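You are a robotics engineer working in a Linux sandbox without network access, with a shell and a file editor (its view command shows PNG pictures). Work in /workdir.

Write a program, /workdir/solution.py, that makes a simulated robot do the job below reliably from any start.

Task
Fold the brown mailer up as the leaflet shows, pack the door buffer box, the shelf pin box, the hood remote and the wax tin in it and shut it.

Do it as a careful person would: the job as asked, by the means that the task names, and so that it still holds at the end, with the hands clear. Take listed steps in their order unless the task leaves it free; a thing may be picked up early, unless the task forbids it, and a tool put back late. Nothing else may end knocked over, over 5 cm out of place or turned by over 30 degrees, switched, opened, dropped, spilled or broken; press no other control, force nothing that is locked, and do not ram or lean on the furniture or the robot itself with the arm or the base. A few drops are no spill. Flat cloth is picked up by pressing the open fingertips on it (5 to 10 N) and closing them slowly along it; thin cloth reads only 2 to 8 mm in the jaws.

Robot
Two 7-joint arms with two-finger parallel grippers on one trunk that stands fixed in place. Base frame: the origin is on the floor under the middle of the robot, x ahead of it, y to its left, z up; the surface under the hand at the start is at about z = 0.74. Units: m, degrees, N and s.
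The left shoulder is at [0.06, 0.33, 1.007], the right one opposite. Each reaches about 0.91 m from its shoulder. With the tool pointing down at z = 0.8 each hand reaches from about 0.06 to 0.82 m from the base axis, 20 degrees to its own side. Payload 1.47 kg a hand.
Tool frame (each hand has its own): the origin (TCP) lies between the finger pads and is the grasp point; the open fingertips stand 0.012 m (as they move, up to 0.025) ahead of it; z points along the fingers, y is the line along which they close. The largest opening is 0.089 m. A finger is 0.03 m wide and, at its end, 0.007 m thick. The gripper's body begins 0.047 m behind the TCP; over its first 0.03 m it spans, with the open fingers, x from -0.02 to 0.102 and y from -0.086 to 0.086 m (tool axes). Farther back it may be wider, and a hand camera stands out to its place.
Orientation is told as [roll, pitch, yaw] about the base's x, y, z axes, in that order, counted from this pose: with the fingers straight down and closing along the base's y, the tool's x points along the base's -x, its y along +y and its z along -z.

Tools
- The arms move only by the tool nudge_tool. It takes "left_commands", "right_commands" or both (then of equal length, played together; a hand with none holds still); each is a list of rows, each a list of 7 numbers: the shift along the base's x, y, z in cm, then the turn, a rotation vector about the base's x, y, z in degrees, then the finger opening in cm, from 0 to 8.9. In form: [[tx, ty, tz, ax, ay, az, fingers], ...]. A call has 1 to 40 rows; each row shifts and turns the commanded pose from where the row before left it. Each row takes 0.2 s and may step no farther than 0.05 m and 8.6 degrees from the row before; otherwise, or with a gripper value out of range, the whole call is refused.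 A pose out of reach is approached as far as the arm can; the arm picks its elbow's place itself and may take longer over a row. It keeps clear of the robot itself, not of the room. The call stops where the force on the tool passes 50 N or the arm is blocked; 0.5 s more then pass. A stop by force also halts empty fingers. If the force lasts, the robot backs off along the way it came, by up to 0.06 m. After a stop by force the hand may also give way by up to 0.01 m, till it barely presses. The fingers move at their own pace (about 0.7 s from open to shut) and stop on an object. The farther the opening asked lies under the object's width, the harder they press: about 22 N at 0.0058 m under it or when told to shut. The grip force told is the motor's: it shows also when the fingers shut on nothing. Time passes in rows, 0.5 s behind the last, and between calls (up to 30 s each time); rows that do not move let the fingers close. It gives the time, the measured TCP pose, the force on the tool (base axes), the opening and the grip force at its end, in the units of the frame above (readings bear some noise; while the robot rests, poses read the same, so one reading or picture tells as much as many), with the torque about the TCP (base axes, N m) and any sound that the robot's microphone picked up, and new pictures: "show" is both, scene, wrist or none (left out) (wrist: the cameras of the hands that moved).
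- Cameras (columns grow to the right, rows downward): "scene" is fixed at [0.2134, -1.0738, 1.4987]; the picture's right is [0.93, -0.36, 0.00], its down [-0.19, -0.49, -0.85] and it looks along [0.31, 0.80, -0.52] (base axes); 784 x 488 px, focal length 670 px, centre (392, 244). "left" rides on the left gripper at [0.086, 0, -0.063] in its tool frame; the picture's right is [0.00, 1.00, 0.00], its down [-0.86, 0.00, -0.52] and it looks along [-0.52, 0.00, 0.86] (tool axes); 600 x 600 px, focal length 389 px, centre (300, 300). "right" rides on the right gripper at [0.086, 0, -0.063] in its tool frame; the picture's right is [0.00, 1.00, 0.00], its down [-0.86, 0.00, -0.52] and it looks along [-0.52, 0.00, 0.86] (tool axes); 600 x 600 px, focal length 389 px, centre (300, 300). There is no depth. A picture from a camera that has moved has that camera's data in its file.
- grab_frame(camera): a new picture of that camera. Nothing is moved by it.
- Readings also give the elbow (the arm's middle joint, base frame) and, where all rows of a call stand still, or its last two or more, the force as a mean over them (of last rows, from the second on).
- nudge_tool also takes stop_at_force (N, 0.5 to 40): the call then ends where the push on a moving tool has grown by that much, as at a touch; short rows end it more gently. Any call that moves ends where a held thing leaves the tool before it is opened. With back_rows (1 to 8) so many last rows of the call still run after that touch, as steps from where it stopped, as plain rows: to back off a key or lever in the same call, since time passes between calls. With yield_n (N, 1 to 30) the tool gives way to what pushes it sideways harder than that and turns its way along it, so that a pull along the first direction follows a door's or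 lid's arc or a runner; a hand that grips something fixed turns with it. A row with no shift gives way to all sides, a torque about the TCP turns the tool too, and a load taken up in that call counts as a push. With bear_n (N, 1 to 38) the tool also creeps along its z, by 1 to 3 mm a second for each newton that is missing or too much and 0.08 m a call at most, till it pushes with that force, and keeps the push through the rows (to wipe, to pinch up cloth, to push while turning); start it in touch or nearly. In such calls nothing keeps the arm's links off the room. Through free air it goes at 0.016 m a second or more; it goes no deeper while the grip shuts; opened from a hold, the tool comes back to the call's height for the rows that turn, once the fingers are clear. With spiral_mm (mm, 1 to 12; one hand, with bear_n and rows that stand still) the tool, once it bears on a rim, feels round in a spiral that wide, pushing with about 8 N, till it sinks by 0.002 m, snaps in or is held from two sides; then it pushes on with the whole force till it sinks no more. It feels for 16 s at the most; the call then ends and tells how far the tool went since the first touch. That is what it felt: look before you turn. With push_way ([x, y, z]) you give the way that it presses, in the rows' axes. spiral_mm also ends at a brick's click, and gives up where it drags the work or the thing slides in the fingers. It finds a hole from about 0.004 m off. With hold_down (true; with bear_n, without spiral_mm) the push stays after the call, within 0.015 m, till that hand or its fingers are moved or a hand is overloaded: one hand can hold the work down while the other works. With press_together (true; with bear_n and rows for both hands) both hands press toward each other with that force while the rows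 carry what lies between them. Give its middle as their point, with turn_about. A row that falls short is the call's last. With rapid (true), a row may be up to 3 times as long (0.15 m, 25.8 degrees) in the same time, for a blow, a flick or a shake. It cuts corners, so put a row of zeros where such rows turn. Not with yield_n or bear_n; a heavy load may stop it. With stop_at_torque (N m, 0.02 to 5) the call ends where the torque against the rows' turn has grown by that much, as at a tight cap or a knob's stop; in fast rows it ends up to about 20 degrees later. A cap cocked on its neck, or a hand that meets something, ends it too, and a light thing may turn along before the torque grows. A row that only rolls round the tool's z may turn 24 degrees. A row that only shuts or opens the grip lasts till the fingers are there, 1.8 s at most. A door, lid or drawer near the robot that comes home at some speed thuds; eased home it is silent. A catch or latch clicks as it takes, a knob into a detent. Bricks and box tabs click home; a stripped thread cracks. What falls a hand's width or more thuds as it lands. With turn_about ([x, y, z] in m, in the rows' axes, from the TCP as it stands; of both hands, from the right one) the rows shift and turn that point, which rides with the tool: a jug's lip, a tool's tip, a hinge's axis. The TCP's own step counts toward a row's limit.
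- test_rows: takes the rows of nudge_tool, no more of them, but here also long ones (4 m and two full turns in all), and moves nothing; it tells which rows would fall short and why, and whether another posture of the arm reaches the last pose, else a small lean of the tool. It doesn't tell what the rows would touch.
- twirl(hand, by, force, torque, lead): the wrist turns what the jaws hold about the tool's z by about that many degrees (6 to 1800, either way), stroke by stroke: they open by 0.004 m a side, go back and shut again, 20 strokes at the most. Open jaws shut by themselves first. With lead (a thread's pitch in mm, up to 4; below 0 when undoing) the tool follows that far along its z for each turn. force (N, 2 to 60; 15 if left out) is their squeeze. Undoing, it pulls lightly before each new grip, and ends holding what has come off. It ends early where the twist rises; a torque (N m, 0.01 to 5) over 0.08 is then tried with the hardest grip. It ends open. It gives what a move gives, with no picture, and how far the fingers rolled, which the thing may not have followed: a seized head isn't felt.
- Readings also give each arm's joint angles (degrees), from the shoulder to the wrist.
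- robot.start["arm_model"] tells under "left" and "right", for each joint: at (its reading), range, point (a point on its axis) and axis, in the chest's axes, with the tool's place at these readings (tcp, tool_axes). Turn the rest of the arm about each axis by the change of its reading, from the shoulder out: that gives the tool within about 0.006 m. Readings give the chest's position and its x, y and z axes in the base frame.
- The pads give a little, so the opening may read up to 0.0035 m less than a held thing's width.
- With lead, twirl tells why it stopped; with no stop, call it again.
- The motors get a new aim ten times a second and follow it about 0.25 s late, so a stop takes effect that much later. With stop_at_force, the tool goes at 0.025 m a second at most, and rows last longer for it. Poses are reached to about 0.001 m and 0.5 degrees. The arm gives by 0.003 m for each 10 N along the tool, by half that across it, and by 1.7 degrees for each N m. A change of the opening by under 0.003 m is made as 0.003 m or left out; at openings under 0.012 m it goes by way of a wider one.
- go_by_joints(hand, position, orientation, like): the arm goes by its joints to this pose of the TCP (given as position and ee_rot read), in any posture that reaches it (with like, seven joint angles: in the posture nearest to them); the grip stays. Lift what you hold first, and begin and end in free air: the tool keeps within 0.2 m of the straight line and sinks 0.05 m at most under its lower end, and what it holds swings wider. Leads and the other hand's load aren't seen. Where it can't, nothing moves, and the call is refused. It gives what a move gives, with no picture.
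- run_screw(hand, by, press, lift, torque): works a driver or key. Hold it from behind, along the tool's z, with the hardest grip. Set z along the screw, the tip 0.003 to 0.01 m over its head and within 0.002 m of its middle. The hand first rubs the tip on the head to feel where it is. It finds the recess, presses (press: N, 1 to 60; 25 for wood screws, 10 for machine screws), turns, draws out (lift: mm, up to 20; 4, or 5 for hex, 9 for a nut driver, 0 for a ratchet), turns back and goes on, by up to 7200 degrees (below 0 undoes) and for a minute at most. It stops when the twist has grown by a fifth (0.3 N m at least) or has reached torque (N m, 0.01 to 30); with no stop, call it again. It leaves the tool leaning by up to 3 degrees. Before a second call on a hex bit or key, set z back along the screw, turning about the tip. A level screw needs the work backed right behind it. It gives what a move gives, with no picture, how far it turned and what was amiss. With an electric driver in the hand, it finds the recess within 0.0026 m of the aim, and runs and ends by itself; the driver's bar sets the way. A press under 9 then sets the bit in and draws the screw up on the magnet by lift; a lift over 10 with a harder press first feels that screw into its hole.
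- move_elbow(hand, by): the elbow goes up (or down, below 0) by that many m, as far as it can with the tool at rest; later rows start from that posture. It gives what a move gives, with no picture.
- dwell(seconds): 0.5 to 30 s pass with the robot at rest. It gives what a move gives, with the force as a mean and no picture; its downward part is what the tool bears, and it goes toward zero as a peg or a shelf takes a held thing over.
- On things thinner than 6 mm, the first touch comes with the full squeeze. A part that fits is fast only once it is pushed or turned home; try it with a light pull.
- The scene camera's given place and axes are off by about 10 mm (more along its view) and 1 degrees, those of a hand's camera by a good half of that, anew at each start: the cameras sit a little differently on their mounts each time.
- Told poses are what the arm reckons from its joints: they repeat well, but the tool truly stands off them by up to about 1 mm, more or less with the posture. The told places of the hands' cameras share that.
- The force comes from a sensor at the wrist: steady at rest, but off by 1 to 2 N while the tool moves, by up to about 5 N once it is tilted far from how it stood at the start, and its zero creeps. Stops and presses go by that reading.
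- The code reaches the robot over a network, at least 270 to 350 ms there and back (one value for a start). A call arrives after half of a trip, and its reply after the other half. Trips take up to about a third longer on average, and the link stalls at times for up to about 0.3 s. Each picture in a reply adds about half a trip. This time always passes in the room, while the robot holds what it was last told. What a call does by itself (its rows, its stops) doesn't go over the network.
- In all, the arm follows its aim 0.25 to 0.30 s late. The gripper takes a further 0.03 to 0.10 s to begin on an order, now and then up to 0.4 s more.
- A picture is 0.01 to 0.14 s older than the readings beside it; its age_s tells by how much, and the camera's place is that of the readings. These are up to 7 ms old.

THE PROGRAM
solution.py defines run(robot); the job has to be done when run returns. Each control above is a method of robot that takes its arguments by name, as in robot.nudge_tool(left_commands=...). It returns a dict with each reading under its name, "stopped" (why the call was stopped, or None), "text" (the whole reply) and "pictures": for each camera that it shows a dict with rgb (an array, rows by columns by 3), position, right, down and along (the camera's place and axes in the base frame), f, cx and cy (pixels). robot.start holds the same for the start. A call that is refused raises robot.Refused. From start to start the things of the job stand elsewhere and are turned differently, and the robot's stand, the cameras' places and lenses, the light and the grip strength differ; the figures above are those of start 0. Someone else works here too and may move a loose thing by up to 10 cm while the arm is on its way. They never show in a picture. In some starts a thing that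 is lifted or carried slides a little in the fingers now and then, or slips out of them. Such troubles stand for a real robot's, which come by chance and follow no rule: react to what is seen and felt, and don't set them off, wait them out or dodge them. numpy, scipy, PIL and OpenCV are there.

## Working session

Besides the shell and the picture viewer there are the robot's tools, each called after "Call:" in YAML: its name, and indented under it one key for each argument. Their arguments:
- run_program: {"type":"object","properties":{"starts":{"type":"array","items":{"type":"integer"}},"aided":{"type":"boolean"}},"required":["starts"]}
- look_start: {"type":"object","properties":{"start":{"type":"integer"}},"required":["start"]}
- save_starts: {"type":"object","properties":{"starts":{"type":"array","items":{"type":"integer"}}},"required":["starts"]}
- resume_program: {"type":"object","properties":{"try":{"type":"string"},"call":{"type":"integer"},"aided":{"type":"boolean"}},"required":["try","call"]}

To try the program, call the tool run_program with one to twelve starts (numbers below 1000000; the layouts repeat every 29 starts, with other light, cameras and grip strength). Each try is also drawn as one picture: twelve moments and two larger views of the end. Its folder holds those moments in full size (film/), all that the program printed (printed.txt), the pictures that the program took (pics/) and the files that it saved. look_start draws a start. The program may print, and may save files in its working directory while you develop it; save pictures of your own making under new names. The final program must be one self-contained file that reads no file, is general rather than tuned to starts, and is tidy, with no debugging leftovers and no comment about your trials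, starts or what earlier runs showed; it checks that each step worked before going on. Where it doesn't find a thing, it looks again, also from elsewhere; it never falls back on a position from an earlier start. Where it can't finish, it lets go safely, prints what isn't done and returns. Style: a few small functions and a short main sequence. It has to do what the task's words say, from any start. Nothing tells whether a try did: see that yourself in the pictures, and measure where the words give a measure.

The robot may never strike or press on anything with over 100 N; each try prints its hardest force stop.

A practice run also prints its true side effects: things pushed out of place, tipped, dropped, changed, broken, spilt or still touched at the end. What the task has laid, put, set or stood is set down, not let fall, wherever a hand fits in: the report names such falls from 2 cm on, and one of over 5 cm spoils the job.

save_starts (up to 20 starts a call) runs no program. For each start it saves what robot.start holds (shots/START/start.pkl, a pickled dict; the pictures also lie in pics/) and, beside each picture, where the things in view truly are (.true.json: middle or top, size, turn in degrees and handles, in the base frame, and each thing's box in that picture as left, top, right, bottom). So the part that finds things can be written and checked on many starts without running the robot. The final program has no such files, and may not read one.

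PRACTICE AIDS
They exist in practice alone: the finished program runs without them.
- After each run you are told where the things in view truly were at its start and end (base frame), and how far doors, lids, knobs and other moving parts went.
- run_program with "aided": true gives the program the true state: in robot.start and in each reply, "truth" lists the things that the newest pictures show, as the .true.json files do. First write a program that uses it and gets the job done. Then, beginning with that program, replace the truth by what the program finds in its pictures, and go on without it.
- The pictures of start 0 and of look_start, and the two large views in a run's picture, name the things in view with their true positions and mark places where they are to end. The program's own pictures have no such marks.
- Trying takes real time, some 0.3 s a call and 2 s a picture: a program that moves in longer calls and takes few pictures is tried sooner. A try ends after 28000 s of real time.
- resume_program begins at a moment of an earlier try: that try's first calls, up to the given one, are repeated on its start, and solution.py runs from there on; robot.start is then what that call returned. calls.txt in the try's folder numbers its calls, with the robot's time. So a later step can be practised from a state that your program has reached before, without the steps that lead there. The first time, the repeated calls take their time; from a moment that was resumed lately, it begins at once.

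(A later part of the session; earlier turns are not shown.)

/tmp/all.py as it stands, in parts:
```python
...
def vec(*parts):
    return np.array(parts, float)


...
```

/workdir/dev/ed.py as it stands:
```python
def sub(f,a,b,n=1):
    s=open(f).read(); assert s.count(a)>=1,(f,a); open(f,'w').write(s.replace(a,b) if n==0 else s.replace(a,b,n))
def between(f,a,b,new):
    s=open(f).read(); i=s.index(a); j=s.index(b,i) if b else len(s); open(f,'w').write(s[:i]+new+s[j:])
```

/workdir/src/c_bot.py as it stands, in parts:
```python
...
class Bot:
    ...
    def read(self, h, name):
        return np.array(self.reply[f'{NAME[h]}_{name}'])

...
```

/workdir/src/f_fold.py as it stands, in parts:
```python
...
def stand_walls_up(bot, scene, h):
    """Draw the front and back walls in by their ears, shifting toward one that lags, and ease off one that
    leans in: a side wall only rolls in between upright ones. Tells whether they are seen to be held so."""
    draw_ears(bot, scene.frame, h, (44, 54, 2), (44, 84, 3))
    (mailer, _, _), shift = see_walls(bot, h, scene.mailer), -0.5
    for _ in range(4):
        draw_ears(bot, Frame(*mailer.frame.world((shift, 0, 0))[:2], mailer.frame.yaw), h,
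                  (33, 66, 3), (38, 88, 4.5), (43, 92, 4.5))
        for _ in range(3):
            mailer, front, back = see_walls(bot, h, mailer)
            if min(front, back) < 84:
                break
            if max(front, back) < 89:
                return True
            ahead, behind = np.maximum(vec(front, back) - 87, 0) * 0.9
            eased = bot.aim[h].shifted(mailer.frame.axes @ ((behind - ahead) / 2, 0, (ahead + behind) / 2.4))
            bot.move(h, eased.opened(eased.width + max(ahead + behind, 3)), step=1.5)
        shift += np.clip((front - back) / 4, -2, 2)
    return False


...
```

```bash
cd /workdir; cat src/c_bot.py src/d_scene.py
```

```text
# ---------------------------------------------------------------- the robot

def shoulder(h):
    return vec(60, 330 * h, 1007)


def outward(h, point):
    return level(azimuth_of(point - shoulder(h)))


def fill_in(poses, step, turn):
    """The poses after the first, with more between them where they lie too far apart for a row."""
    path = []
    for a, b in zip(poses, poses[1:]):
        twist = turn_of(b.axes @ a.axes.T)
        count = max(1, int(np.ceil(max(np.linalg.norm(b.at - a.at) / step, np.linalg.norm(twist) / turn) - 1e-6)))
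        path += [Pose(a.at + (b.at - a.at) * k, Rotation.from_rotvec(twist * k, degrees=True).as_matrix() @ a.axes,
                      a.width + (b.width - a.width) * k) for k in np.arange(1, count + 1) / count]
    return path


def row(a, b):
    return np.r_[(b.at - a.at) / 10, turn_of(b.axes @ a.axes.T), np.clip(b.width, 0, OPEN) / 10].tolist()


def swing(h, start, goal):
    """The way between two poses on which the wrist rolls the way round that it can."""
    rolls, leans = (np.array(part) for part in zip(*[(roll_of(h, p.axes), lean_of(p.axes)) for p in (start, goal)]))
    return [Pose(start.at + (goal.at - start.at) * k, leaning(-h * (rolls @ (1 - k, k)), (1 - k, k) @ leans),
                 goal.width) for k in np.linspace(0, 1, int(np.ptp(rolls) / 90) + 2)[1:]]


class Bot:
    """The robot in mm, with the pose that each hand was last told."""

    def __init__(self, robot):
        self.robot, self.reply = robot, robot.start
        self.cameras = {h: Camera() for h in BOTH}
        self.aim = {h: self.pose(h) for h in BOTH}
        self.bearing = {}  # the force of a hand that holds the work down
        self.clicks = 0

    def read(self, h, name):
        return np.array(self.reply[f'{NAME[h]}_{name}'])

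    def pose(self, h):
        axes = Rotation.from_euler('xyz', self.read(h, 'ee_rot'), degrees=True).as_matrix() @ TOOL_DOWN
        return Pose(self.read(h, 'position') * 1000, axes, min(float(self.read(h, 'width')) * 1000, OPEN))

    def force(self, h):
        return self.read(h, 'contact_force')

    def tip(self, h):
        at, axes, width = self.pose(h)
        return at + axes[:, 2] * tip_length(width)

    def aim_here(self, h):
        self.aim[h] = self.pose(h).opened(self.aim[h].width)

    def fell_short(self, h):
        pose, aim = self.pose(h), self.aim[h]
        return (np.linalg.norm(pose.at - aim.at) > 5 + np.linalg.norm(self.force(h))
                or np.linalg.norm(turn_of(pose.axes @ aim.axes.T)) > 4)

    def move_both(self, ways, step=35, turn=7, **options):
        """Lead each hand through its poses. Tells whether they got to the end."""
        paths = {h: fill_in([self.aim[h], *way], step, turn) for h, way in ways.items()}
        count = max(map(len, paths.values()))
        self.bearing = {h: force for h, force in self.bearing.items() if h not in ways}
        for first in range(0, count, 40):
            rows = {}
            for h, path in paths.items():
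                poses = [self.aim[h]] + [path[min(i, len(path) - 1)] for i in range(first, min(first + 40, count))]
                rows[NAME[h] + '_commands'], self.aim[h] = list(map(row, poses, poses[1:])), poses[-1]
            self.reply = self.robot.nudge_tool(**rows, **options)
            self.clicks += 'click' in self.reply['text']
            short = [h for h in paths if self.reply['stopped'] or 'bear_n' not in options and self.fell_short(h)]
            for h in paths if 'bear_n' in options else short:
                self.aim_here(h)
            if short:
                self.bear_again()
                return False
        return True

    def move(self, h, *way, **options):
        return self.move_both({h: way}, **options)

    def shift(self, h, by, **options):
        return self.move(h, self.aim[h].shifted(by), **options)

    def grip(self, h, width):
        self.move(h, self.aim[h].opened(width))
        return self.pose(h).width

    def travel(self, stops):
        """Take each hand through free air by way of its stops. Tells whether they got there."""
        ways = {h: [pose for a, b in zip([self.aim[h], *way], way) for pose in swing(h, a, b)]
                for h, way in stops.items()}
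        arrived = self.move_both(ways, turn=8.4)
        for h in stops:
            if np.linalg.norm(self.pose(h).at - self.aim[h].at) > 1.8:  # the robot has dropped a part of some move
                self.aim_here(h)
        return arrived

    def jump(self, h, pose):
        """Go to the pose by the joints, with the elbow high and well away from the other arm."""
        angles = Rotation.from_matrix(pose.axes @ TOOL_DOWN).as_euler('xyz', degrees=True)
        like = [5, -10, 0, 110, 0, 75, 10 - roll_of(h, pose.axes)]
        try:
            self.reply = self.robot.go_by_joints(hand=NAME[h], position=(pose.at / 1000).tolist(),
                                                 orientation=angles.tolist(), like=like)
            self.aim_here(h)
        except self.robot.Refused:
            self.travel({h: [pose]})

    def view(self, h):
        return View(self.robot.grab_frame(camera=NAME[h])['pictures'][NAME[h]], self.cameras[h])

    def touch(self, h, pose):
        """Lower the hand past the pose till it touches. Tells how high above the pose that was."""
        self.move(h, pose.shifted(6 * UP))
        self.move(h, pose.shifted(-8 * UP), step=1.5, stop_at_force=2.5)
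        return self.pose(h).at[2] - pose.at[2]

    def bear(self, h, force):
        """Press down and keep pressing, making up for the way the arm gives outward."""
        give = 0.33 * force * outward(h, self.aim[h].at)
        self.move(h, *[self.aim[h].shifted(-k * give) for k in (0, 0.2, 0.5, 0.75, 0.9, 1, 1, 1, 1, 1)],
                  bear_n=force, hold_down=True, push_way=[0, 0, -1])
        self.bearing[h] = force

    def bear_again(self):
        """A hard stop of one hand makes the other give up its hold."""
        for h, force in list(self.bearing.items()):
            if self.force(h)[2] < force / 2:
                self.aim_here(h)
                self.bear(h, force)

    def hold(self, h, pose, force):
        self.touch(h, pose)
        self.bear(h, force)

    def let_up(self, hands, height):
        """Ease off what the hands press on, and lift them."""
        goals, ways = {h: self.pose(h).opened(self.aim[h].width).shifted(height * UP) for h in hands}, {}
        for h in hands:
            ease = max(self.force(h)[2], 0) * (0.33 * outward(h, self.aim[h].at) + UP / 1.5)
            ways[h] = [self.aim[h].shifted(k * ease) for k in (0.25, 0.5, 0.75, 1, 1)]
        self.move_both(ways)
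        for _ in range(3):
            for h in hands:
                self.aim_here(h)
            if self.move_both({h: [goal] for h, goal in goals.items()}, step=12):
                return


def pressed(h, pose, depth):
    """The aim that presses down at the pose, making up for the way the arm gives outward."""
    return pose.shifted(-depth * (UP + 0.45 * outward(h, pose.at)))


# ---------------------------------------------------------------- keeping track

# Where the right hand looks from: its fingertips, its camera's azimuth and its lean toward that.
SURVEY = [((395, -230, 410), 165, 12), ((620, -170, 280), 0, 0), ((560, -114, 305), -90, 0)]
OTHER_LOOKS = [((560, -420, 300), -90, 0), ((640, -300, 300), 180, 0), ((480, -380, 280), 0, 0)]


def look_poses(look):
    (x, y, z), camera, lean = look
    return {h: BASE.pose((x, -h * y, z), attitude(-h * camera, lean, -h * camera), OPEN) for h in BOTH}


def both_views(bot):
    """Pictures from both hands, which are in free air. An elbow that has wandered off is brought back first."""
    for h in BOTH:
        if abs(bot.read(h, 'joint angles')[2]) > 20:
            bot.jump(h, bot.aim[h])
    return [bot.view(h) for h in BOTH]


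def views_from(bot, poses):
    high = {h: bot.aim[h].at_height(max(bot.aim[h].at[2] - TABLE, 260)) for h in poses}
    bot.travel({h: [high[h], pose] for h, pose in poses.items()})
    return both_views(bot)


def park(bot, frame, cameras, height=130, width=None):
    """Take the hands up and out beside the mailer, and turn their cameras to these azimuths there."""
    stops = {}
    for h, camera in cameras.items():
        aim = bot.aim[h]
        goal = Pose(frame.world((-15, h * 255, height)), frame.axes @ attitude(camera),
                    aim.width if width is None else width)
        risen = aim.at_height(max(aim.at[2] - TABLE, 130))
        stops[h] = [risen, risen._replace(at=vec(*goal.at[:2], risen.at[2]),
                                          axes=attitude(-h * roll_of(h, aim.axes))), goal]
    bot.travel(stops)


def any_angle(name, expected, most=110):
    """Choices for a crease: the expected angle first."""
    return [{name: angle} for angle in (expected, *range(0, most + 1, 8))]


class Scene:
    """What is known of the table, the mailer and the things."""

    def __init__(self, bot):
        self.bot = bot
        for h, pose in look_poses(SURVEY[0]).items():
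            bot.grip(h, OPEN)
            bot.jump(h, pose)
        views = []
        for look in SURVEY + OTHER_LOOKS:
            views += views_from(bot, look_poses(look))
            if len(views) >= 2 * len(SURVEY):
                self.mailer, seen = fit_mailer(views, search_mailer(views, {}), calibrate=True,
                                               reaches=(24, 16, 10, 6, 4, 3, 3))
                self.things = {name: search_thing(name, views, DESK) for name in KINDS}
                if seen > 0.5 and all(self.things.values()):
                    break
        else:
            raise Failed('the mailer and the four things were not all found')
        bare = bare_table(views)
        self.edge = near_edge(bare)
        covered = sum(DESK.footprint(each) for each in (self.mailer, *self.things.values()))
        self.table = bare | (distance_from(covered) < 25) & (self.edge.local(DESK.points)[..., 0] > 0)
        self.goal = work_place(self)

    @property
    def frame(self):
        return self.mailer.frame

    @property
    def folds(self):
        return self.mailer.folds

    @property
    def is_box(self):
        return self.folds['outer', LEFT] > 80

    def check(self, *choices):
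        """Look at the mailer from both sides; measure its place, and its creases among these choices."""
        height = 340 if self.is_box else 250
        for turn in (0, 45, -45):
            beside = Frame(*self.frame.world(MIDDLE / 2)[:2], self.edge.yaw)
            park(self.bot, beside, {h: h * (90 + turn) for h in BOTH}, height, OPEN)
            views = both_views(self.bot)
            mailer = Mailer(self.frame, {**self.folds, **{k: v for each in choices for k, v in each[0].items()}})
            for _ in range(3):
                for each in choices:
                    mailer = choose_folds(views, mailer, each)
                loose = [name for name, angle in mailer.folds.items() if angle]
                mailer, seen = fit_mailer(views, slide_mailer(views, mailer), loose)
            if seen > 0.4:
                self.mailer = mailer
                return seen
        raise Failed('the mailer is not as it should be')

    def in_box(self, thing):
        u, v, _ = self.frame.local(thing.frame.origin)
        return abs(u) < 50 and abs(v) < 85 and self.is_box

    def search(self, name, likely=None):
        """Look for a thing from one place after another; a faint match counts only if there is no other."""
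        for look in SURVEY[::-1] + OTHER_LOOKS:
            views = views_from(self.bot, look_poses(look))
            for other, thing in self.things.items():
                if other != name and not thing.floor:
                    self.things[other] = search_thing(other, views, around(thing.frame, 180, 3)) or thing
            thing = search_thing(name, views, DESK)
            if thing:
                likely = Thing(name, thing.frame, 3 * self.in_box(thing))
                break
        if likely is None:
            raise Failed(f'the {name} was not found')
        self.things[name] = likely
        self.check()


def distance_from(mask):
    return cv2.distanceTransform(np.uint8(mask == 0), cv2.DIST_L2, 5) * DESK.step


def until(done, step, what, tries=3):
    """Repeat the step till it is seen to be done."""
    for _ in range(tries):
        if done():
            return
        step()
    if not done():
        raise Failed(f'{what} did not work')
```

```bash
cd /workdir; cat src/g_pack.py; cat dev/mk2.sh dev/e.py dev/x.py
```

```text
# ---------------------------------------------------------------- packing

# In the order of packing: where the hand has room to set a thing down, and where it is pushed to from there.
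# The places leave the walls free for the lid's wings and tuck flap.
STOWAGE = {'hood remote': (vec(-5, 26, 0), vec(-5, 61, 0)), 'door buffer box': (vec(-5, -25, 0), vec(-5, -55, 0)),
           'shelf pin box': (vec(4, 5, 0), vec(34, 5, 0)), 'wax tin': (vec(-21, 5, 0), vec(-21, 5, 0))}
HINGE = vec(59, 0, 64.5)  # of the lid


def inside(u, v=0):
    """The hand's attitude with its fingertips at this place in the box: leaning clear of the lid and the walls."""
    return leaning(180, [ramp(u, [-5, 4, 35], [0, -5, -18]), ramp(v, [-70, -45, 45, 70], [14, 0, 0, -14])])


def hold_rim(bot, frame, h):
    """Press on a side wall, one fingertip lying across it."""
    pose = frame.pose((-28, h * 106, 67), attitude(h * 90, 10, h * 90), 36)
    bot.move(h, pose.shifted(frame.axes @ (-20, h * 40, 60)), pose.shifted(15 * UP))
    bot.touch(h, pose)
    bot.shift(h, frame.axes @ (0, -h * 2, -2))
    bot.bear(h, 28)


def lid_point(lid, tuck, along, out=0):
    """A point on the tuck flap (on the lid, where `along` is below 0), `out` off the card's middle."""
    def way(angle):
        return vec(-sin(angle), 0, cos(angle))

    angle = lid + tuck * (along > 0)
    return HINGE + 115 * way(lid) + along * way(angle) + out * way(angle - 90)


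def stand_lid_up(bot, scene):
    """Bend a lid that leans over the box back, far enough for it to spring upright."""
    def pose(lid):
        return against(frame, lid_point(lid, 0, -25) + (0, 55, 0), level(180), attitude(180, 30, 155))

    frame, start = scene.frame, scene.folds['lid']
    park(bot, frame, {LEFT: 180, RIGHT: -90}, 160, 0)
    hold_rim(bot, frame, RIGHT)
    clear = pose(start + 16)
    bot.move(LEFT, clear.shifted(frame.axes @ (-20, 120, 0)), clear)
    bot.move(LEFT, pose(0), pose(-9 - 0.8 * start), clear, step=8)
    bot.shift(LEFT, frame.axes @ (-20, 120, 0))
    bot.let_up([RIGHT], 50)
    scene.check([{'lid': 1}])


def push_home(bot, frame, h, thing):
    """Push the thing along the box's floor with the fingertips, from where it was set down to its place."""
    def behind(at, gap):
        reach, width = (thing.length / 2 + 15, 20) if way[0] else (thing.width / 2 + 12, 0)
        return frame.pose(at - way * (reach + gap) + 8 * UP, inside(spot[0]), width)

    spot, place = STOWAGE[thing.name]
    way = np.sign(place - spot)
    if way.any():
        bot.move(h, behind(spot, 6).shifted(28 * UP))
        if bot.move(h, behind(spot, 6), step=10, stop_at_force=8):
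            bot.move(h, behind(place, 0), behind(place, 8), step=8, stop_at_force=8)


def find_packed(bot, scene, h, name, floor):
    """Take the hand up, and see what lies in the box and where this thing is; `floor` tells where it was set down."""
    frame, aim, likely = scene.frame, bot.aim[h], None
    bot.move(h, aim.shifted(frame.axes @ (-5, 0, 45)), aim.shifted(frame.axes @ (-15, 0, 0)).at_height(190))
    if abs(frame.local(aim.at)[1]) < LANE - 30:
        bot.travel({h: [frame.pose((-38, h * 6, 150), attitude(-h * 90), OPEN)]})
        views = [bot.view(h)]
        scene.check()
        for each, thing in scene.things.items():
            if thing.floor:
                scene.things[each] = search_thing(each, views, around(thing.frame, 60, 3), thing.floor) or thing
        thing = search_thing(name, views, around(scene.frame, 120, 3), floor or 3, 0.35)
        likely = thing if thing and scene.in_box(thing) else None
    if likely and floor:
        scene.things[name] = likely
    else:
        scene.search(name, likely)


def set_in(bot, frame, h, goal):
    """Carry what the hand holds round the lid and over the wall, and lower it to the goal; where that fails,
    stand it on the table again. Tells whether it stands in the box."""
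    lifted, high = bot.aim[h].shifted(32 * UP), goal.at[2] - TABLE + 76
    beside = [lifted._replace(at=frame.world((u, h * LANE, lifted.at[2] - TABLE)), axes=axes)
              for u, axes in ((frame.local(lifted.at)[0], lifted.axes), (-10, goal.axes))]
    over = [beside[1].at_height(high), goal.shifted(frame.axes @ (-10, 0, 76)), goal.at_height(high)]
    if bot.move(h, lifted) and bot.travel({h: beside}) and bot.move(h, *over) and holds(bot, h):
        if lower(bot, h, goal) < 22:
            return True
    if holds(bot, h):
        bot.move(h, bot.aim[h].at_height(high), over[0], beside[1])
        lower(bot, h, beside[1].shifted(-32 * UP))
    return False


def carry_in(bot, scene, name):
    """Beside the pin box's ends there is no room for fingers: they stop over its neighbours and let it slide out."""
    frame, spot, no_room = scene.frame, STOWAGE[name][0], name == 'shelf pin box'
    height = 6 if abs(spot[1]) < 10 else 3
    h, thing = pick(bot, scene, name, height)
    if reach_of(h, thing.frame.origin) > FAR:
        return put_aside(bot, scene, h, thing, work_zone(frame, frame))
    goal = frame.pose(spot + (26 if no_room else height + 3) * UP, inside(spot[0]), thing.width)
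    taken = any(each.floor and np.linalg.norm(frame.local(each.frame.origin) - spot) < 35
                for each in scene.things.values())
    floor = set_in(bot, frame, h, goal.opened(bot.aim[h].width)) * (20 if taken else 3)
    bot.grip(h, thing.width + 5)
    if floor == 3:
        bot.shift(h, (13 if no_room else 30) * UP)
        push_home(bot, frame, h, thing)
    find_packed(bot, scene, h, name, floor)


def put_right(bot, scene, name):
    """Slide a thing that lies at the wrong place in the box to its own."""
    frame, thing, place = scene.frame, scene.things[name], STOWAGE[name][1]
    park(bot, frame, {RIGHT: 180}, 160, 0)
    slide(bot, RIGHT, thing, frame.world(place) - thing.frame.origin,
          [frame.axes @ inside(u, v) for u, v, _ in (frame.local(thing.frame.origin), place)])
    find_packed(bot, scene, RIGHT, name, 3)


def pack(bot, scene, name):
    until(lambda: scene.things[name].floor, partial(carry_in, bot, scene, name), f'packing the {name}', 6)
    for _ in range(3):
        astray = [each for each, thing in scene.things.items() if thing.floor == 3
                  and np.any(abs(scene.frame.local(thing.frame.origin) - STOWAGE[each][1]) > (9, 5.5, 1))]
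        if astray:
            put_right(bot, scene, astray[0])


# ---------------------------------------------------------------- shutting the lid

def wing_pose(frame, s, angle, gap=0):
    angles, tilt = [0, 90, 130, 165], rot((0, 1, 0), ramp(angle, [0, 15, 90, 160], [0, -8, 0, 7]))
    axes = leaning(180, [ramp(angle, angles, [0, 0, -8, -18]), s * ramp(angle, angles, [24, 25, 22, 8])])
    behind = tilt @ level(s * angle)
    point = tilt @ (55 * UP + 40 * level(s * (angle + 90))) + HINGE + (0, s * 86.5, 0)
    return against(frame, point + gap * behind, behind, axes)


def fold_wing(bot, scene, s):
    frame, start = scene.frame, scene.folds['wing', s]
    park(bot, frame, {s: 180, -s: -s * 90}, width=0)
    hold_rim(bot, frame, -s)
    first = wing_pose(frame, s, start, 14)
    bot.move(s, first.shifted(frame.axes @ (-60, s * 90, 30)), first.shifted(frame.axes @ (5, s * 70, 15)), first)
    bot.move(s, *[wing_pose(frame, s, a) for a in span(start, 163, 5)], step=12)
    bot.move(s, *[wing_pose(frame, s, a) for a in span(155, 70, 8)])
    bot.shift(s, frame.axes @ (-20, s * 60, 20))
    bot.let_up([-s], 50)
    scene.check(any_angle(('wing', s), 86, 130))


def fork_pose(frame, angle, width=6, up=0):
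    return frame.pose(lid_point(0, angle, 26 + up) + (0, 60, 0), rot((0, 1, 0), -angle) @ attitude(-90, 4, 90), width)


def crease_tuck(bot, scene):
    """Take the tuck flap between the fingers and twist it over."""
    frame, start = scene.frame, scene.folds['tuck']
    park(bot, frame, {LEFT: -90, RIGHT: -90}, width=24)
    hold_rim(bot, frame, RIGHT)
    bot.move(LEFT, bot.aim[LEFT].at_height(290), fork_pose(frame, start, 24, 45), fork_pose(frame, start, 24))
    bot.grip(LEFT, 6)
    bot.move(LEFT, *[fork_pose(frame, a) for a in (*span(start, 105, 5), *span(100, 55, 6))])
    bot.move(LEFT, fork_pose(frame, 55, 20), fork_pose(frame, 55, 20, 55))
    bot.move(LEFT, frame.pose((-40, 120, 275), attitude(-90), 20))
    bot.let_up([RIGHT], 50)
    scene.check(any_angle('tuck', 56))


def between(frame, front, back):
    """The left hand's two fingertips at these points."""
    apart = back - front
    return frame.pose((front + back) / 2 + (0, 45, 0), attitude(90, azimuth_of(apart[::2]), 180), np.linalg.norm(apart))


def bending_pose(frame, lid, tuck, back_off=0):
    """One finger behind the lid, the other drawing the tuck flap toward it."""
    front = lid_point(0, tuck, ramp(tuck, [80, 100], [36, 41]), ramp(tuck, [55, 90], [5, 1.5])) + back_off * UP
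    return between(frame, *[HINGE + rot((0, 1, 0), -lid) @ (each - HINGE) for each in (front, vec(63, 0, front[2]))])


def leading_pose(frame, lid):
    tuck, on_tuck, on_lid = (ramp(lid, [0, 30, 60, 68, 74], each) for each in (
        [117, 117, 116, 114, 113], [41, 37, 35, 32, 28], [18, 35, 44, 46, 46]))
    return between(frame, lid_point(lid, tuck, on_tuck, 1.5), lid_point(lid, 0, -on_lid, 1.5))


def pushing_pose(frame, lid):
    back = lid_point(lid, 0, -46, 1.5)
    return between(frame, back - (68, 0, 0), back)


def check_lid(bot, scene):
    """A lid that is nearly shut is measured from behind, where its front edge shows against the table."""
    scene.check(any_angle('lid', 90), [{'tuck': 90}, {'tuck': 60}])
    if scene.folds['lid'] > 70:
        bot.travel({RIGHT: [scene.frame.pose((50, 0, 160), attitude(0), OPEN)]})
        mailer = Mailer(scene.frame, {**scene.folds, 'lid': 85, ('wing', LEFT): 90, ('wing', RIGHT): 90})
        scene.mailer, _ = fit_mailer([bot.view(RIGHT)], mailer, ['lid'])
        park(bot, scene.frame, {RIGHT: -90}, 250)


def shut_lid(bot, scene):
    """Lead the lid down with its tuck flap drawn in, let the flap go behind the front wall and press the lid home."""
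    frame, start = scene.frame, scene.folds['lid']
    park(bot, frame, {LEFT: 90, RIGHT: -90})
    hold_rim(bot, frame, RIGHT)
    bot.move(LEFT, bot.aim[LEFT].at_height(290), *[bending_pose(frame, start, 55, gap) for gap in (45, 25)])
    bot.move(LEFT, *[bending_pose(frame, start, a) for a in span(55, 117, 5)], step=10)
    bot.move(LEFT, *[leading_pose(frame, a) for a in span(start, 74, 3)], step=8, turn=4)
    bot.move(LEFT, pushing_pose(frame, 74), step=5, turn=4)
    bot.move(LEFT, *[pushing_pose(frame, a) for a in span(74, 90, 3)])
    for _ in range(2):
        bot.shift(LEFT, (64 - frame.local(bot.tip(LEFT))[2]) * UP, step=2, stop_at_force=12)
    bot.move(LEFT, bot.aim[LEFT].shifted(10 * UP), bot.aim[LEFT].shifted(70 * UP), step=10)
    bot.let_up([RIGHT], 50)
    check_lid(bot, scene)


# ---------------------------------------------------------------- the job

def the_steps(bot, scene):
    """In the leaflet's order: what is to be done, how it is seen to be done, and how it is done."""
    def bent(angle, *names):
        return lambda: all(scene.folds[name] > angle for name in names)

    def with_room(action, *side):
        return lambda: (clear_away(bot, scene, scene.frame), action(bot, scene, *side))

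    yield 'bringing the blank to the edge', partial(in_place, scene), partial(drag, bot, scene), 9
    yield 'folding the front wall', bent(55, 'front'), with_room(fold_front), 3
    yield 'lifting the lid', bent(22, 'back'), with_room(lift_back), 4
    yield 'folding the back wall', bent(55, 'back'), with_room(fold_back), 3
    for s in (RIGHT, LEFT):
        yield f'folding the {NAME[s]} ears', bent(62, ('back ear', s), ('front ear', s)), with_room(fold_ears, s), 3
    for s in (RIGHT, LEFT):
        yield f'rolling the {NAME[s]} wall in', lambda s=s: flap_angle(scene, s) > 250, with_room(fold_side, s), 4
    yield 'standing the lid upright', lambda: scene.folds['lid'] < 4, partial(stand_lid_up, bot, scene), 3
    for name in STOWAGE:
        yield f'packing the {name}', lambda name=name: scene.things[name].floor, partial(pack, bot, scene, name), 2
    for s in (RIGHT, LEFT):
        yield f'folding the {NAME[s]} wing', bent(66, ('wing', s)), partial(fold_wing, bot, scene, s), 3
    yield 'creasing the tuck flap', bent(40, 'tuck'), partial(crease_tuck, bot, scene), 3
    yield 'shutting the lid', bent(85, 'lid'), partial(shut_lid, bot, scene), 3


def let_go(bot):
    """Set down whatever a hand holds, and take both hands up."""
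    for h in BOTH:
        if bot.aim[h].width and holds(bot, h):
            lower(bot, h, bot.aim[h].at_height(28))
            bot.grip(h, bot.pose(h).width + 8)
    bot.let_up(BOTH, 80)


def run(robot):
    bot, steps = Bot(robot), [('the whole job',)]
    try:
        steps = list(the_steps(bot, Scene(bot)))
        while steps:
            what, done, action, tries = steps[0]
            until(done, action, what, tries)
            steps.pop(0)
        print('The mailer is folded, packed and shut.')
    except (Failed, robot.Refused) as trouble:
        print(f'Stopped: {trouble}. Not done:', ', '.join(step[0] for step in steps))
        let_go(bot)
#!/bin/bash
cd /workdir; cat src/*.py "$@" > solution.py; python3 -c "import ast;ast.parse(open('solution.py').read())"
def run(robot):
    bot=Bot(Spy(robot))
    def f():
        do_job(bot,Scene(bot)); builtins.print('DONE')
    guarded(f)
def run(robot):
    bot=Bot(Spy(robot))
    def f():
        scene=resumed(bot,'090_start650'); scene.folds.update({(n,-1):89 for n in ('front ear','back ear','outer','top','inner')}); scene.check()
        until(lambda:flap_angle(scene,1)>250,lambda:fold_side(bot,scene,1),'left',3)
    guarded(f)
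```

```bash
cd /workdir; cp -r src dev/src_ctx12; python3 - <<'E'
exec(open('dev/ed.py').read())
sub('src/f_fold.py',"""            if max(front, back) < 89:
                return True
            ahead, behind = np.maximum(vec(front, back) - 87, 0) * 0.9
""","""            over = vec(front - 89, back - 90)
            if over.max() < 0:
                return True
            ahead, behind = np.maximum(over + 1.5, 0) * 0.9
""")
E
grep -n "over = vec" -A4 src/f_fold.py; dev/mk2.sh dev/log.py dev/e.py
```

```text
251:            over = vec(front - 89, back - 90)
252-            if over.max() < 0:
253-                return True
254-            ahead, behind = np.maximum(over + 1.5, 0) * 0.9
255-            eased = bot.aim[h].shifted(mailer.frame.axes @ ((behind - ahead) / 2, 0, (ahead + behind) / 2.4))
```

Call:
run_program:
  starts: [667,668,669,670,672,674,675,678,679,682,686,687]
  aided: true

```text
start 667: the program ran to its end; ended at 1121 s after 433 calls; force stops 0; side effects: none; picture: runs/094_start667/film.png
truly, at the start (base frame, m): brown mailer middle [0.529, -0.102, 0.741], turned -99.0 degrees; door buffer box middle [0.627, -0.422, 0.748], turned -73.0 degrees; brown mailer inside top [0.533, -0.103, 0.743], turned -99.0 degrees; shelf pin box middle [0.659, 0.282, 0.749], turned 52.0 degrees; hood remote middle [0.654, -0.322, 0.748], turned 106.0 degrees; wax tin middle [0.744, 0.078, 0.749], turned 146.0 degrees; brown mailer right inner wall middle [0.496, -0.299, 0.741], turned to 0.0 degrees (shut 90.0, open 0.0); brown mailer right wall top middle [0.502, -0.265, 0.741], turned to 0.0 degrees (shut 90.0, open 0.0); brown mailer right front ear middle [0.421, -0.207, 0.741], turned to -0.0 degrees (shut 90.0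, open 0.0); brown mailer right outer wall middle [0.507, -0.231, 0.741], turned to -0.0 degrees (shut 90.0, open 0.0); brown mailer left front ear middle [0.461, 0.032, 0.741], turned to -0.0 degrees (shut 90.0, open 0.0); brown mailer left wall top middle [0.556, 0.06, 0.741], turned to 0.0 degrees (shut 90.0, open 0.0); brown mailer left inner wall middle [0.562, 0.094, 0.741], turned to 0.0 degrees (shut 90.0, open 0.0); brown mailer left outer wall middle [0.55, 0.026, 0.741], turned to -0.0 degrees (shut 90.0, open 0.0); brown mailer right back ear middle [0.597, -0.237, 0.741], turned to 0.0 degrees (shut 90.0, open 0.0); brown mailer front wall middle [0.44, -0.088, 0.741], turned to 0.0 degrees (shut 90.0, open 0.0)
truly, at the end (base frame, m): brown mailer right wall top middle [0.487, -0.159, 0.804], turned to 93.3 degrees (shut 90.0, open 0.0); brown mailer right outer wall middle [0.487, -0.162, 0.773], turned to 89.6 degrees (shut 90.0, open 0.0); brown mailer right lid wing middle [0.487, -0.151, 0.779], turned to 89.0 degrees (shut 90.0, open 0.0); brown mailer right inner wall middle [0.487, -0.155, 0.773], turned to 86.0 degrees (shut 90.0, open 0.0); brown mailer lid middle [0.488, -0.064, 0.803], turned to 90.5 degrees (shut 90.0, open 0.0); brown mailer left wall top middle [0.488, 0.031, 0.805], turned to 86.1 degrees (shut 90.0, open 0.0); brown mailer tuck flap middle [0.431, -0.064, 0.773], turned to 89.1 degrees (shut 90.0, open 0.0); brown mailer front wall middle [0.428, -0.063, 0.773], turned to 89.2 degrees (shut 90.0, open 0.0); brown mailer back wall middle [0.546, -0.064, 0.773], turned to 91.2 degrees (shut 90.0, open 0.0); brown mailer left lid wing middle [0.489, 0.023, 0.779], turned to 89.4 degrees (shut 90.0, open 0.0); brown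 mailer left outer wall middle [0.488, 0.035, 0.773], turned to 89.6 degrees (shut 90.0, open 0.0); brown mailer left inner wall middle [0.488, 0.027, 0.774], turned to 93.3 degrees (shut 90.0, open 0.0)
truly, parts that move: brown mailer right inner wall turns from 90 (shut) to 0 (open) degrees: 0 at the start, 0 to 110.5 on the way, 86 at the end; brown mailer right wall top turns from 90 (shut) to 0 (open) degrees: 0 at the start, -0.8 to 98.2 on the way, 93.3 at the end; brown mailer right front ear turns from 90 (shut) to 0 (open) degrees: -0 at the start, -1.9 to 135 on the way, 89.5 at the end; brown mailer right outer wall turns from 90 (shut) to 0 (open) degrees: -0 at the start, -0.2 to 90.4 on the way, 89.6 at the end; brown mailer left front ear turns from 90 (shut) to 0 (open) degrees: -0 at the start, -1.9 to 138.7 on the way, 89.5 at the end; brown mailer left wall top turns from 90 (shut) to 0 (open) degrees: 0 at the start, -0.8 to 98.2 on the way, 86.1 at the end; brown mailer left inner wall turns from 90 (shut) to 0 (open) degrees: 0 at the start, 0 to 109.1 on the way, 93.3 at the end; brown mailer left outer wall turns from 90 (shut) to 0 (open) degrees: -0 at the start, -0 to 90.4 on the way, 89.6 at the end
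DONE

start 668: the program ran to its end; ended at 1203 s after 463 calls; force stops 0; side effects: none; picture: runs/094_start668/film.png
truly, at the start (base frame, m): brown mailer middle [0.539, -0.02, 0.741], turned -69.0 degrees; door buffer box middle [0.476, -0.307, 0.748], turned -161.0 degrees; brown mailer inside top [0.543, -0.019, 0.743], turned -69.0 degrees; shelf pin box middle [0.802, 0.246, 0.749], turned -167.0 degrees; hood remote middle [0.716, -0.285, 0.748], turned -38.0 degrees; wax tin middle [0.691, 0.316, 0.749], turned -127.0 degrees; brown mailer left inner wall middle [0.467, 0.165, 0.741], turned to 0.0 degrees (shut 90.0, open 0.0); brown mailer right front ear middle [0.5, -0.166, 0.741], turned to -0.0 degrees (shut 90.0, open 0.0); brown mailer left wall top middle [0.479, 0.133, 0.741], turned to 0.0 degrees (shut 90.0, open 0.0); brown mailer left outer wall middle [0.492, 0.101, 0.741], turned to -0.0 degrees (shut 90.0, open 0.0); brown mailer front wall middle [0.455, -0.053, 0.741], turned to 0.0 degrees (shut 90.0, open 0.0); brown mailer left front ear middle [0.412, 0.06, 0.741], turned to -0.0 degrees (shut 90.0, open 0.0); brown mailer right outer wall middle [0.587, -0.141, 0.741], turned to -0.0 degrees (shut 90.0, open 0.0); brown mailer right wall top middle [0.599, -0.174, 0.741], turned to 0.0 degrees (shut 90.0, open 0.0); brown mailer left back ear middle [0.578, 0.125, 0.741], turned to 0.0 degrees (shut 90.0, open 0.0); brown mailer right inner wall middle [0.612, -0.206, 0.741], turned to 0.0 degrees (shut 90.0, open 0.0)
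truly, at the end (base frame, m): brown mailer middle [0.487, -0.024, 0.741], turned -90.0 degrees; brown mailer right wall top middle [0.487, -0.119, 0.804], turned to 92.9 degrees (shut 90.0, open 0.0); brown mailer right outer wall middle [0.487, -0.122, 0.773], turned to 89.6 degrees (shut 90.0, open 0.0); brown mailer right lid wing middle [0.487, -0.111, 0.779], turned to 89.0 degrees (shut 90.0, open 0.0); brown mailer right inner wall middle [0.487, -0.115, 0.773], turned to 86.4 degrees (shut 90.0, open 0.0); brown mailer lid middle [0.487, -0.024, 0.802], turned to 90.9 degrees (shut 90.0, open 0.0); brown mailer left wall top middle [0.487, 0.071, 0.804], turned to 92.9 degrees (shut 90.0, open 0.0); brown mailer tuck flap middle [0.431, -0.024, 0.772], turned to 88.7 degrees (shut 90.0, open 0.0); brown mailer front wall middle [0.428, -0.024, 0.773], turned to 89.3 degrees (shut 90.0, open 0.0); brown mailer back wall middle [0.545, -0.024, 0.773], turned to 91.1 degrees (shut 90.0, open 0.0); brown mailer left lid wing middle [0.488, 0.063, 0.779], turned to 89.0 degrees (shut 90.0, open 0.0); brown mailer left outer wall middle [0.487, 0.075, 0.773], turned to 89.6 degrees (shut 90.0, open 0.0); brown mailer left inner wall middle [0.487, 0.067, 0.773], turned to 86.4 degrees (shut 90.0, open 0.0)
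truly, parts that move: brown mailer left inner wall turns from 90 (shut) to 0 (open) degrees: 0 at the start, 0 to 107.9 on the way, 86.4 at the end; brown mailer right front ear turns from 90 (shut) to 0 (open) degrees: -0 at the start, -1.8 to 137.7 on the way, 89.5 at the end; brown mailer left wall top turns from 90 (shut) to 0 (open) degrees: 0 at the start, -0.1 to 98.2 on the way, 92.9 at the end; brown mailer left outer wall turns from 90 (shut) to 0 (open) degrees: -0 at the start, -0.2 to 90.4 on the way, 89.6 at the end; brown mailer front wall turns from 90 (shut) to 0 (open) degrees: 0 at the start, 0 to 135.6 on the way, 89.3 at the end; brown mailer left front ear turns from 90 (shut) to 0 (open) degrees: -0 at the start, -1.8 to 135.6 on the way, 89.5 at the end; brown mailer right outer wall turns from 90 (shut) to 0 (open) degrees: -0 at the start, -0.1 to 90.4 on the way, 89.6 at the end; brown mailer right wall top turns from 90 (shut) to 0 (open) degrees: 0 at the start, -0.1 to 99 on the way, 92.9 at the end
DONE

start 669: the program ran to its end; ended at 1524 s after 620 calls; force stops 0; side effects: none; picture: runs/094_start669/film.png
truly, at the start (base frame, m): brown mailer middle [0.597, -0.004, 0.741], turned -122.0 degrees; door buffer box middle [0.566, -0.354, 0.748], turned -64.0 degrees; brown mailer inside top [0.601, -0.006, 0.743], turned -122.0 degrees; shelf pin box middle [0.645, 0.301, 0.749], turned -39.0 degrees; hood remote middle [0.758, -0.341, 0.748], turned 136.0 degrees; wax tin middle [0.475, 0.198, 0.749], turned 122.0 degrees; brown mailer front wall middle [0.521, 0.045, 0.741], turned to 0.0 degrees (shut 90.0, open 0.0); brown mailer left front ear middle [0.587, 0.147, 0.741], turned to -0.0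 degrees (shut 90.0, open 0.0); brown mailer right inner wall middle [0.491, -0.172, 0.741], turned to 0.0 degrees (shut 90.0, open 0.0); brown mailer right wall top middle [0.509, -0.143, 0.741], turned to 0.0 degrees (shut 90.0, open 0.0); brown mailer right outer wall middle [0.528, -0.113, 0.741], turned to -0.0 degrees (shut 90.0, open 0.0); brown mailer right front ear middle [0.457, -0.058, 0.741], turned to -0.0 degrees (shut 90.0, open 0.0); brown mailer left outer wall middle [0.667, 0.106, 0.741], turned to -0.0 degrees (shut 90.0, open 0.0); brown mailer right back ear middle [0.608, -0.154, 0.741], turned to 0.0 degrees (shut 90.0, open 0.0); brown mailer left wall top middle [0.686, 0.136, 0.741], turned to 0.0 degrees (shut 90.0, open 0.0); brown mailer left inner wall middle [0.704, 0.165, 0.741], turned to 0.0 degrees (shut 90.0, open 0.0)
truly, at the end (base frame, m): brown mailer right wall top middle [0.483, -0.101, 0.804], turned to 92.9 degrees (shut 90.0, open 0.0); brown mailer right outer wall middle [0.483, -0.105, 0.773], turned to 89.6 degrees (shut 90.0, open 0.0); brown mailer right lid wing middle [0.484, -0.093, 0.779], turned to 89.0 degrees (shut 90.0, open 0.0); brown mailer right inner wall middle [0.483, -0.097, 0.773], turned to 86.5 degrees (shut 90.0, open 0.0); brown mailer lid middle [0.485, -0.006, 0.803], turned to 91.0 degrees (shut 90.0, open 0.0); brown mailer left wall top middle [0.485, 0.089, 0.805], turned to 86.2 degrees (shut 90.0, open 0.0); brown mailer tuck flap middle [0.428, -0.005, 0.773], turned to 88.6 degrees (shut 90.0, open 0.0); brown mailer front wall middle [0.425, -0.005, 0.773], turned to 89.5 degrees (shut 90.0, open 0.0); brown mailer back wall middle [0.543, -0.007, 0.773], turned to 90.8 degrees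 (shut 90.0, open 0.0); brown mailer left lid wing middle [0.486, 0.081, 0.779], turned to 89.0 degrees (shut 90.0, open 0.0); brown mailer left outer wall middle [0.485, 0.093, 0.773], turned to 89.6 degrees (shut 90.0, open 0.0); brown mailer left inner wall middle [0.485, 0.085, 0.774], turned to 93.2 degrees (shut 90.0, open 0.0)
truly, parts that move: brown mailer front wall turns from 90 (shut) to 0 (open) degrees: 0 at the start, 0 to 135.3 on the way, 89.5 at the end; brown mailer left front ear turns from 90 (shut) to 0 (open) degrees: -0 at the start, -1.4 to 137.5 on the way, 89.5 at the end; brown mailer right inner wall turns from 90 (shut) to 0 (open) degrees: 0 at the start, 0 to 110.8 on the way, 86.5 at the end; brown mailer right wall top turns from 90 (shut) to 0 (open) degrees: 0 at the start, -0.6 to 98 on the way, 92.9 at the end; brown mailer right outer wall turns from 90 (shut) to 0 (open) degrees: -0 at the start, -0 to 90.4 on the way, 89.6 at the end; brown mailer right front ear turns from 90 (shut) to 0 (open) degrees: -0 at the start, -1.4 to 136 on the way, 89.5 at the end; brown mailer left outer wall turns from 90 (shut) to 0 (open) degrees: -0 at the start, -0 to 90.4 on the way, 89.6 at the end; brown mailer right back ear turns from 90 (shut) to 0 (open) degrees: 0 at the start, -1.1 to 134.4 on the way, 89.5 at the end
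DONE

start 670: the program ran to its end; ended at 1180 s after 462 calls; force stops 0; side effects: none; picture: runs/094_start670/film.png
truly, at the start (base frame, m): brown mailer middle [0.521, -0.109, 0.741], turned -108.0 degrees; door buffer box middle [0.571, -0.511, 0.748], turned 66.0 degrees; brown mailer inside top [0.525, -0.11, 0.743], turned -108.0 degrees; shelf pin box middle [0.473, 0.131, 0.749], turned -160.0 degrees; hood remote middle [0.781, -0.344, 0.748], turned 83.0 degrees; wax tin middle [0.571, 0.227, 0.749], turned 65.0 degrees; brown mailer right wall top middle [0.471, -0.266, 0.741], turned to 0.0 degrees (shut 90.0, open 0.0); brown mailer right inner wall middle [0.46, -0.298, 0.741], turned to 0.0 degrees (shut 90.0, open 0.0); brown mailer right outer wall middle [0.481, -0.232, 0.741], turned to -0.0 degrees (shut 90.0, open 0.0); brown mailer right back ear middle [0.569, -0.251, 0.741], turned to 0.0 degrees (shut 90.0, open 0.0); brown mailer left front ear middle [0.473, 0.034, 0.741], turned to -0.0 degrees (shut 90.0, open 0.0); brown mailer right front ear middle [0.399, -0.197, 0.741], turned to -0.0 degrees (shut 90.0, open 0.0); brown mailer left wall top middle [0.571, 0.048, 0.741], turned to 0.0 degrees (shut 90.0, open 0.0); brown mailer left outer wall middle [0.561, 0.015, 0.741], turned to -0.0 degrees (shut 90.0, open 0.0); brown mailer left inner wall middle [0.582, 0.081, 0.741], turned to 0.0 degrees (shut 90.0, open 0.0); brown mailer right lid wing middle [0.659, -0.269, 0.741], turned to 0.0 degrees (shut 90.0, open 0.0)
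truly, at the end (base frame, m): brown mailer right wall top middle [0.488, -0.157, 0.804], turned to 93.2 degrees (shut 90.0, open 0.0); brown mailer right outer wall middle [0.488, -0.161, 0.773], turned to 89.6 degrees (shut 90.0, open 0.0); brown mailer right lid wing middle [0.488, -0.15, 0.779], turned to 89.0 degrees (shut 90.0, open 0.0); brown mailer right inner wall middle [0.488, -0.154, 0.773], turned to 86.2 degrees (shut 90.0, open 0.0); brown mailer lid middle [0.49, -0.062, 0.802], turned to 91.1 degrees (shut 90.0, open 0.0); brown mailer left wall top middle [0.493, 0.033, 0.804], turned to 94.7 degrees (shut 90.0, open 0.0); brown mailer front wall middle [0.431, -0.061, 0.773], turned to 89.2 degrees (shut 90.0, open 0.0); brown mailer tuck flap middle [0.434, -0.061, 0.772], turned to 88.5 degrees (shut 90.0, open 0.0); brown mailer back wall middle [0.549, -0.064, 0.773], turned to 91.2 degrees (shut 90.0, open 0.0); brown mailer left outer wall middle [0.493, 0.036, 0.773], turned to 89.6 degrees (shut 90.0, open 0.0); brown mailer left lid wing middle [0.493, 0.025, 0.779], turned to 88.2 degrees (shut 90.0, open 0.0); brown mailer left inner wall middle [0.493, 0.03, 0.773], turned to 85.5 degrees (shut 90.0, open 0.0)
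truly, parts that move: brown mailer right wall top turns from 90 (shut) to 0 (open) degrees: 0 at the start, -0.6 to 99 on the way, 93.2 at the end; brown mailer right inner wall turns from 90 (shut) to 0 (open) degrees: 0 at the start, 0 to 110.6 on the way, 86.2 at the end; brown mailer right outer wall turns from 90 (shut) to 0 (open) degrees: -0 at the start, -0.2 to 90.4 on the way, 89.6 at the end; brown mailer right back ear turns from 90 (shut) to 0 (open) degrees: 0 at the start, -1.1 to 135.1 on the way, 89.5 at the end; brown mailer left front ear turns from 90 (shut) to 0 (open) degrees: -0 at the start, -1.9 to 134.6 on the way, 89.5 at the end; brown mailer right front ear turns from 90 (shut) to 0 (open) degrees: -0 at the start, -1.9 to 138.6 on the way, 89.5 at the end; brown mailer left wall top turns from 90 (shut) to 0 (open) degrees: 0 at the start, -0.7 to 98.9 on the way, 94.7 at the end; brown mailer left outer wall turns from 90 (shut) to 0 (open) degrees: -0 at the start, -0 to 90.4 on the way, 89.6 at the end
DONE

start 672: the program ran to its end; ended at 1124 s after 427 calls; force stops 0; side effects: none; picture: runs/094_start672/film.png
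truly, at the start (base frame, m): brown mailer middle [0.545, -0.095, 0.741], turned -70.0 degrees; door buffer box middle [0.531, -0.394, 0.748], turned 154.0 degrees; brown mailer inside top [0.549, -0.093, 0.743], turned -70.0 degrees; shelf pin box middle [0.601, 0.21, 0.749], turned -32.0 degrees; hood remote middle [0.683, -0.39, 0.748], turned -73.0 degrees; wax tin middle [0.602, 0.342, 0.749], turned -28.0 degrees; brown mailer left inner wall middle [0.477, 0.092, 0.741], turned to 0.0 degrees (shut 90.0, open 0.0); brown mailer left wall top middle [0.489, 0.06, 0.741], turned to 0.0 degrees (shut 90.0, open 0.0); brown mailer left outer wall middle [0.501, 0.027, 0.741], turned to -0.0 degrees (shut 90.0, open 0.0); brown mailer left front ear middle [0.42, -0.012, 0.741], turned to -0.0 degrees (shut 90.0, open 0.0); brown mailer left back ear middle [0.587, 0.05, 0.741], turned to 0.0 degrees (shut 90.0, open 0.0); brown mailer front wall middle [0.461, -0.126, 0.741], turned to 0.0 degrees (shut 90.0, open 0.0); brown mailer left lid wing middle [0.677, 0.071, 0.741], turned to 0.0 degrees (shut 90.0, open 0.0); brown mailer back wall middle [0.63, -0.064, 0.741], turned to -0.0 degrees (shut 90.0, open 0.0); brown mailer right front ear middle [0.503, -0.239, 0.741], turned to -0.0 degrees (shut 90.0, open 0.0); brown mailer lid middle [0.714, -0.033, 0.741], turned to -0.0 degrees (shut 90.0, open 0.0)
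truly, at the end (base frame, m): brown mailer right wall top middle [0.491, -0.159, 0.804], turned to 92.9 degrees (shut 90.0, open 0.0); brown mailer right outer wall middle [0.491, -0.162, 0.773], turned to 89.6 degrees (shut 90.0, open 0.0); brown mailer right lid wing middle [0.491, -0.151, 0.78], turned to 89.0 degrees (shut 90.0, open 0.0); brown mailer right inner wall middle [0.491, -0.155, 0.773], turned to 86.4 degrees (shut 90.0, open 0.0); brown mailer lid middle [0.488, -0.063, 0.803], turned to 90.6 degrees (shut 90.0, open 0.0); brown mailer left wall top middle [0.484, 0.032, 0.804], turned to 90.8 degrees (shut 90.0, open 0.0); brown mailer tuck flap middle [0.431, -0.066, 0.773], turned to 89.0 degrees (shut 90.0, open 0.0); brown mailer front wall middle [0.428, -0.066, 0.773], turned to 89.4 degrees (shut 90.0, open 0.0); brown mailer back wall middle [0.546, -0.061, 0.773], turned to 90.9 degrees (shut 90.0, open 0.0); brown mailer left lid wing middle [0.485, 0.024, 0.78], turned to 89.1 degrees (shut 90.0, open 0.0); brown mailer left outer wall middle [0.484, 0.035, 0.773], turned to 89.6 degrees (shut 90.0, open 0.0); brown mailer left inner wall middle [0.484, 0.028, 0.773], turned to 88.5 degrees (shut 90.0, open 0.0)
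truly, parts that move: brown mailer left inner wall turns from 90 (shut) to 0 (open) degrees: 0 at the start, 0 to 109.5 on the way, 88.5 at the end; brown mailer left wall top turns from 90 (shut) to 0 (open) degrees: 0 at the start, -0.6 to 98.4 on the way, 90.8 at the end; brown mailer left outer wall turns from 90 (shut) to 0 (open) degrees: -0 at the start, -0 to 90.4 on the way, 89.6 at the end; brown mailer left front ear turns from 90 (shut) to 0 (open) degrees: -0 at the start, -1.3 to 135.6 on the way, 89.5 at the end; brown mailer left back ear turns from 90 (shut) to 0 (open) degrees: 0 at the start, -2.5 to 134 on the way, 89.5 at the end; brown mailer front wall turns from 90 (shut) to 0 (open) degrees: 0 at the start, 0 to 135.1 on the way, 89.4 at the end; brown mailer left lid wing turns from 90 (shut) to 0 (open) degrees: 0 at the start, -0.1 to 166.5 on the way, 89.1 at the end; brown mailer back wall turns from 90 (shut) to 0 (open) degrees: -0 at the start, -0 to 90.9 on the way, 90.9 at the end
DONE

start 674: the program ran to its end; ended at 1236 s after 468 calls; force stops 0; side effects: none; picture: runs/094_start674/film.png
truly, at the start (base frame, m): brown mailer middle [0.573, -0.035, 0.741], turned -84.0 degrees; door buffer box middle [0.721, -0.308, 0.748], turned 104.0 degrees; brown mailer inside top [0.577, -0.035, 0.743], turned -84.0 degrees; shelf pin box middle [0.549, 0.44, 0.749], turned -102.0 degrees; hood remote middle [0.485, -0.267, 0.748], turned 22.0 degrees; wax tin middle [0.578, 0.306, 0.749], turned 178.0 degrees; brown mailer right front ear middle [0.496, -0.164, 0.741], turned to -0.0 degrees (shut 90.0, open 0.0); brown mailer left inner wall middle [0.553, 0.163, 0.741], turned to 0.0 degrees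 (shut 90.0, open 0.0); brown mailer right wall top middle [0.589, -0.199, 0.741], turned to 0.0 degrees (shut 90.0, open 0.0); brown mailer left wall top middle [0.557, 0.129, 0.741], turned to 0.0 degrees (shut 90.0, open 0.0); brown mailer right outer wall middle [0.585, -0.164, 0.741], turned to -0.0 degrees (shut 90.0, open 0.0); brown mailer right inner wall middle [0.592, -0.233, 0.741], turned to 0.0 degrees (shut 90.0, open 0.0); brown mailer left front ear middle [0.472, 0.077, 0.741], turned to -0.0 degrees (shut 90.0, open 0.0); brown mailer left outer wall middle [0.56, 0.094, 0.741], turned to -0.0 degrees (shut 90.0, open 0.0); brown mailer front wall middle [0.483, -0.044, 0.741], turned to 0.0 degrees (shut 90.0, open 0.0); brown mailer right back ear middle [0.673, -0.147, 0.741], turned to 0.0 degrees (shut 90.0, open 0.0)
truly, at the end (base frame, m): brown mailer right wall top middle [0.494, -0.124, 0.804], turned to 93.4 degrees (shut 90.0, open 0.0); brown mailer right outer wall middle [0.494, -0.127, 0.773], turned to 89.6 degrees (shut 90.0, open 0.0); brown mailer right lid wing middle [0.494, -0.116, 0.779], turned to 89.0 degrees (shut 90.0, open 0.0); brown mailer right inner wall middle [0.494, -0.12, 0.773], turned to 85.9 degrees (shut 90.0, open 0.0); brown mailer lid middle [0.489, -0.029, 0.802], turned to 91.2 degrees (shut 90.0, open 0.0); brown mailer left wall top middle [0.483, 0.066, 0.805], turned to 87.6 degrees (shut 90.0, open 0.0); brown mailer front wall middle [0.429, -0.032, 0.773], turned to 89.3 degrees (shut 90.0, open 0.0); brown mailer tuck flap middle [0.432, -0.032, 0.772], turned to 88.4 degrees (shut 90.0, open 0.0); brown mailer back wall middle [0.547, -0.025, 0.773], turned to 91.1 degrees (shut 90.0, open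 0.0); brown mailer left outer wall middle [0.483, 0.07, 0.773], turned to 89.6 degrees (shut 90.0, open 0.0); brown mailer left lid wing middle [0.484, 0.059, 0.779], turned to 89.1 degrees (shut 90.0, open 0.0); brown mailer left inner wall middle [0.483, 0.063, 0.774], turned to 91.7 degrees (shut 90.0, open 0.0)
truly, parts that move: brown mailer right front ear turns from 90 (shut) to 0 (open) degrees: -0 at the start, -1.1 to 137.9 on the way, 89.5 at the end; brown mailer left inner wall turns from 90 (shut) to 0 (open) degrees: 0 at the start, 0 to 107.9 on the way, 91.7 at the end; brown mailer right wall top turns from 90 (shut) to 0 (open) degrees: 0 at the start, -0.7 to 98.9 on the way, 93.4 at the end; brown mailer left wall top turns from 90 (shut) to 0 (open) degrees: 0 at the start, -0.4 to 98.4 on the way, 87.6 at the end; brown mailer right outer wall turns from 90 (shut) to 0 (open) degrees: -0 at the start, -0.2 to 90.9 on the way, 89.6 at the end; brown mailer right inner wall turns from 90 (shut) to 0 (open) degrees: 0 at the start, 0 to 110.5 on the way, 85.9 at the end; brown mailer left front ear turns from 90 (shut) to 0 (open) degrees: -0 at the start, -1.1 to 135.7 on the way, 89.5 at the end; brown mailer left outer wall turns from 90 (shut) to 0 (open) degrees: -0 at the start, -0 to 90.4 on the way, 89.6 at the end
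DONE

start 675: the program ran to its end; ended at 1180 s after 460 calls; force stops 0; side effects: none; picture: runs/094_start675/film.png
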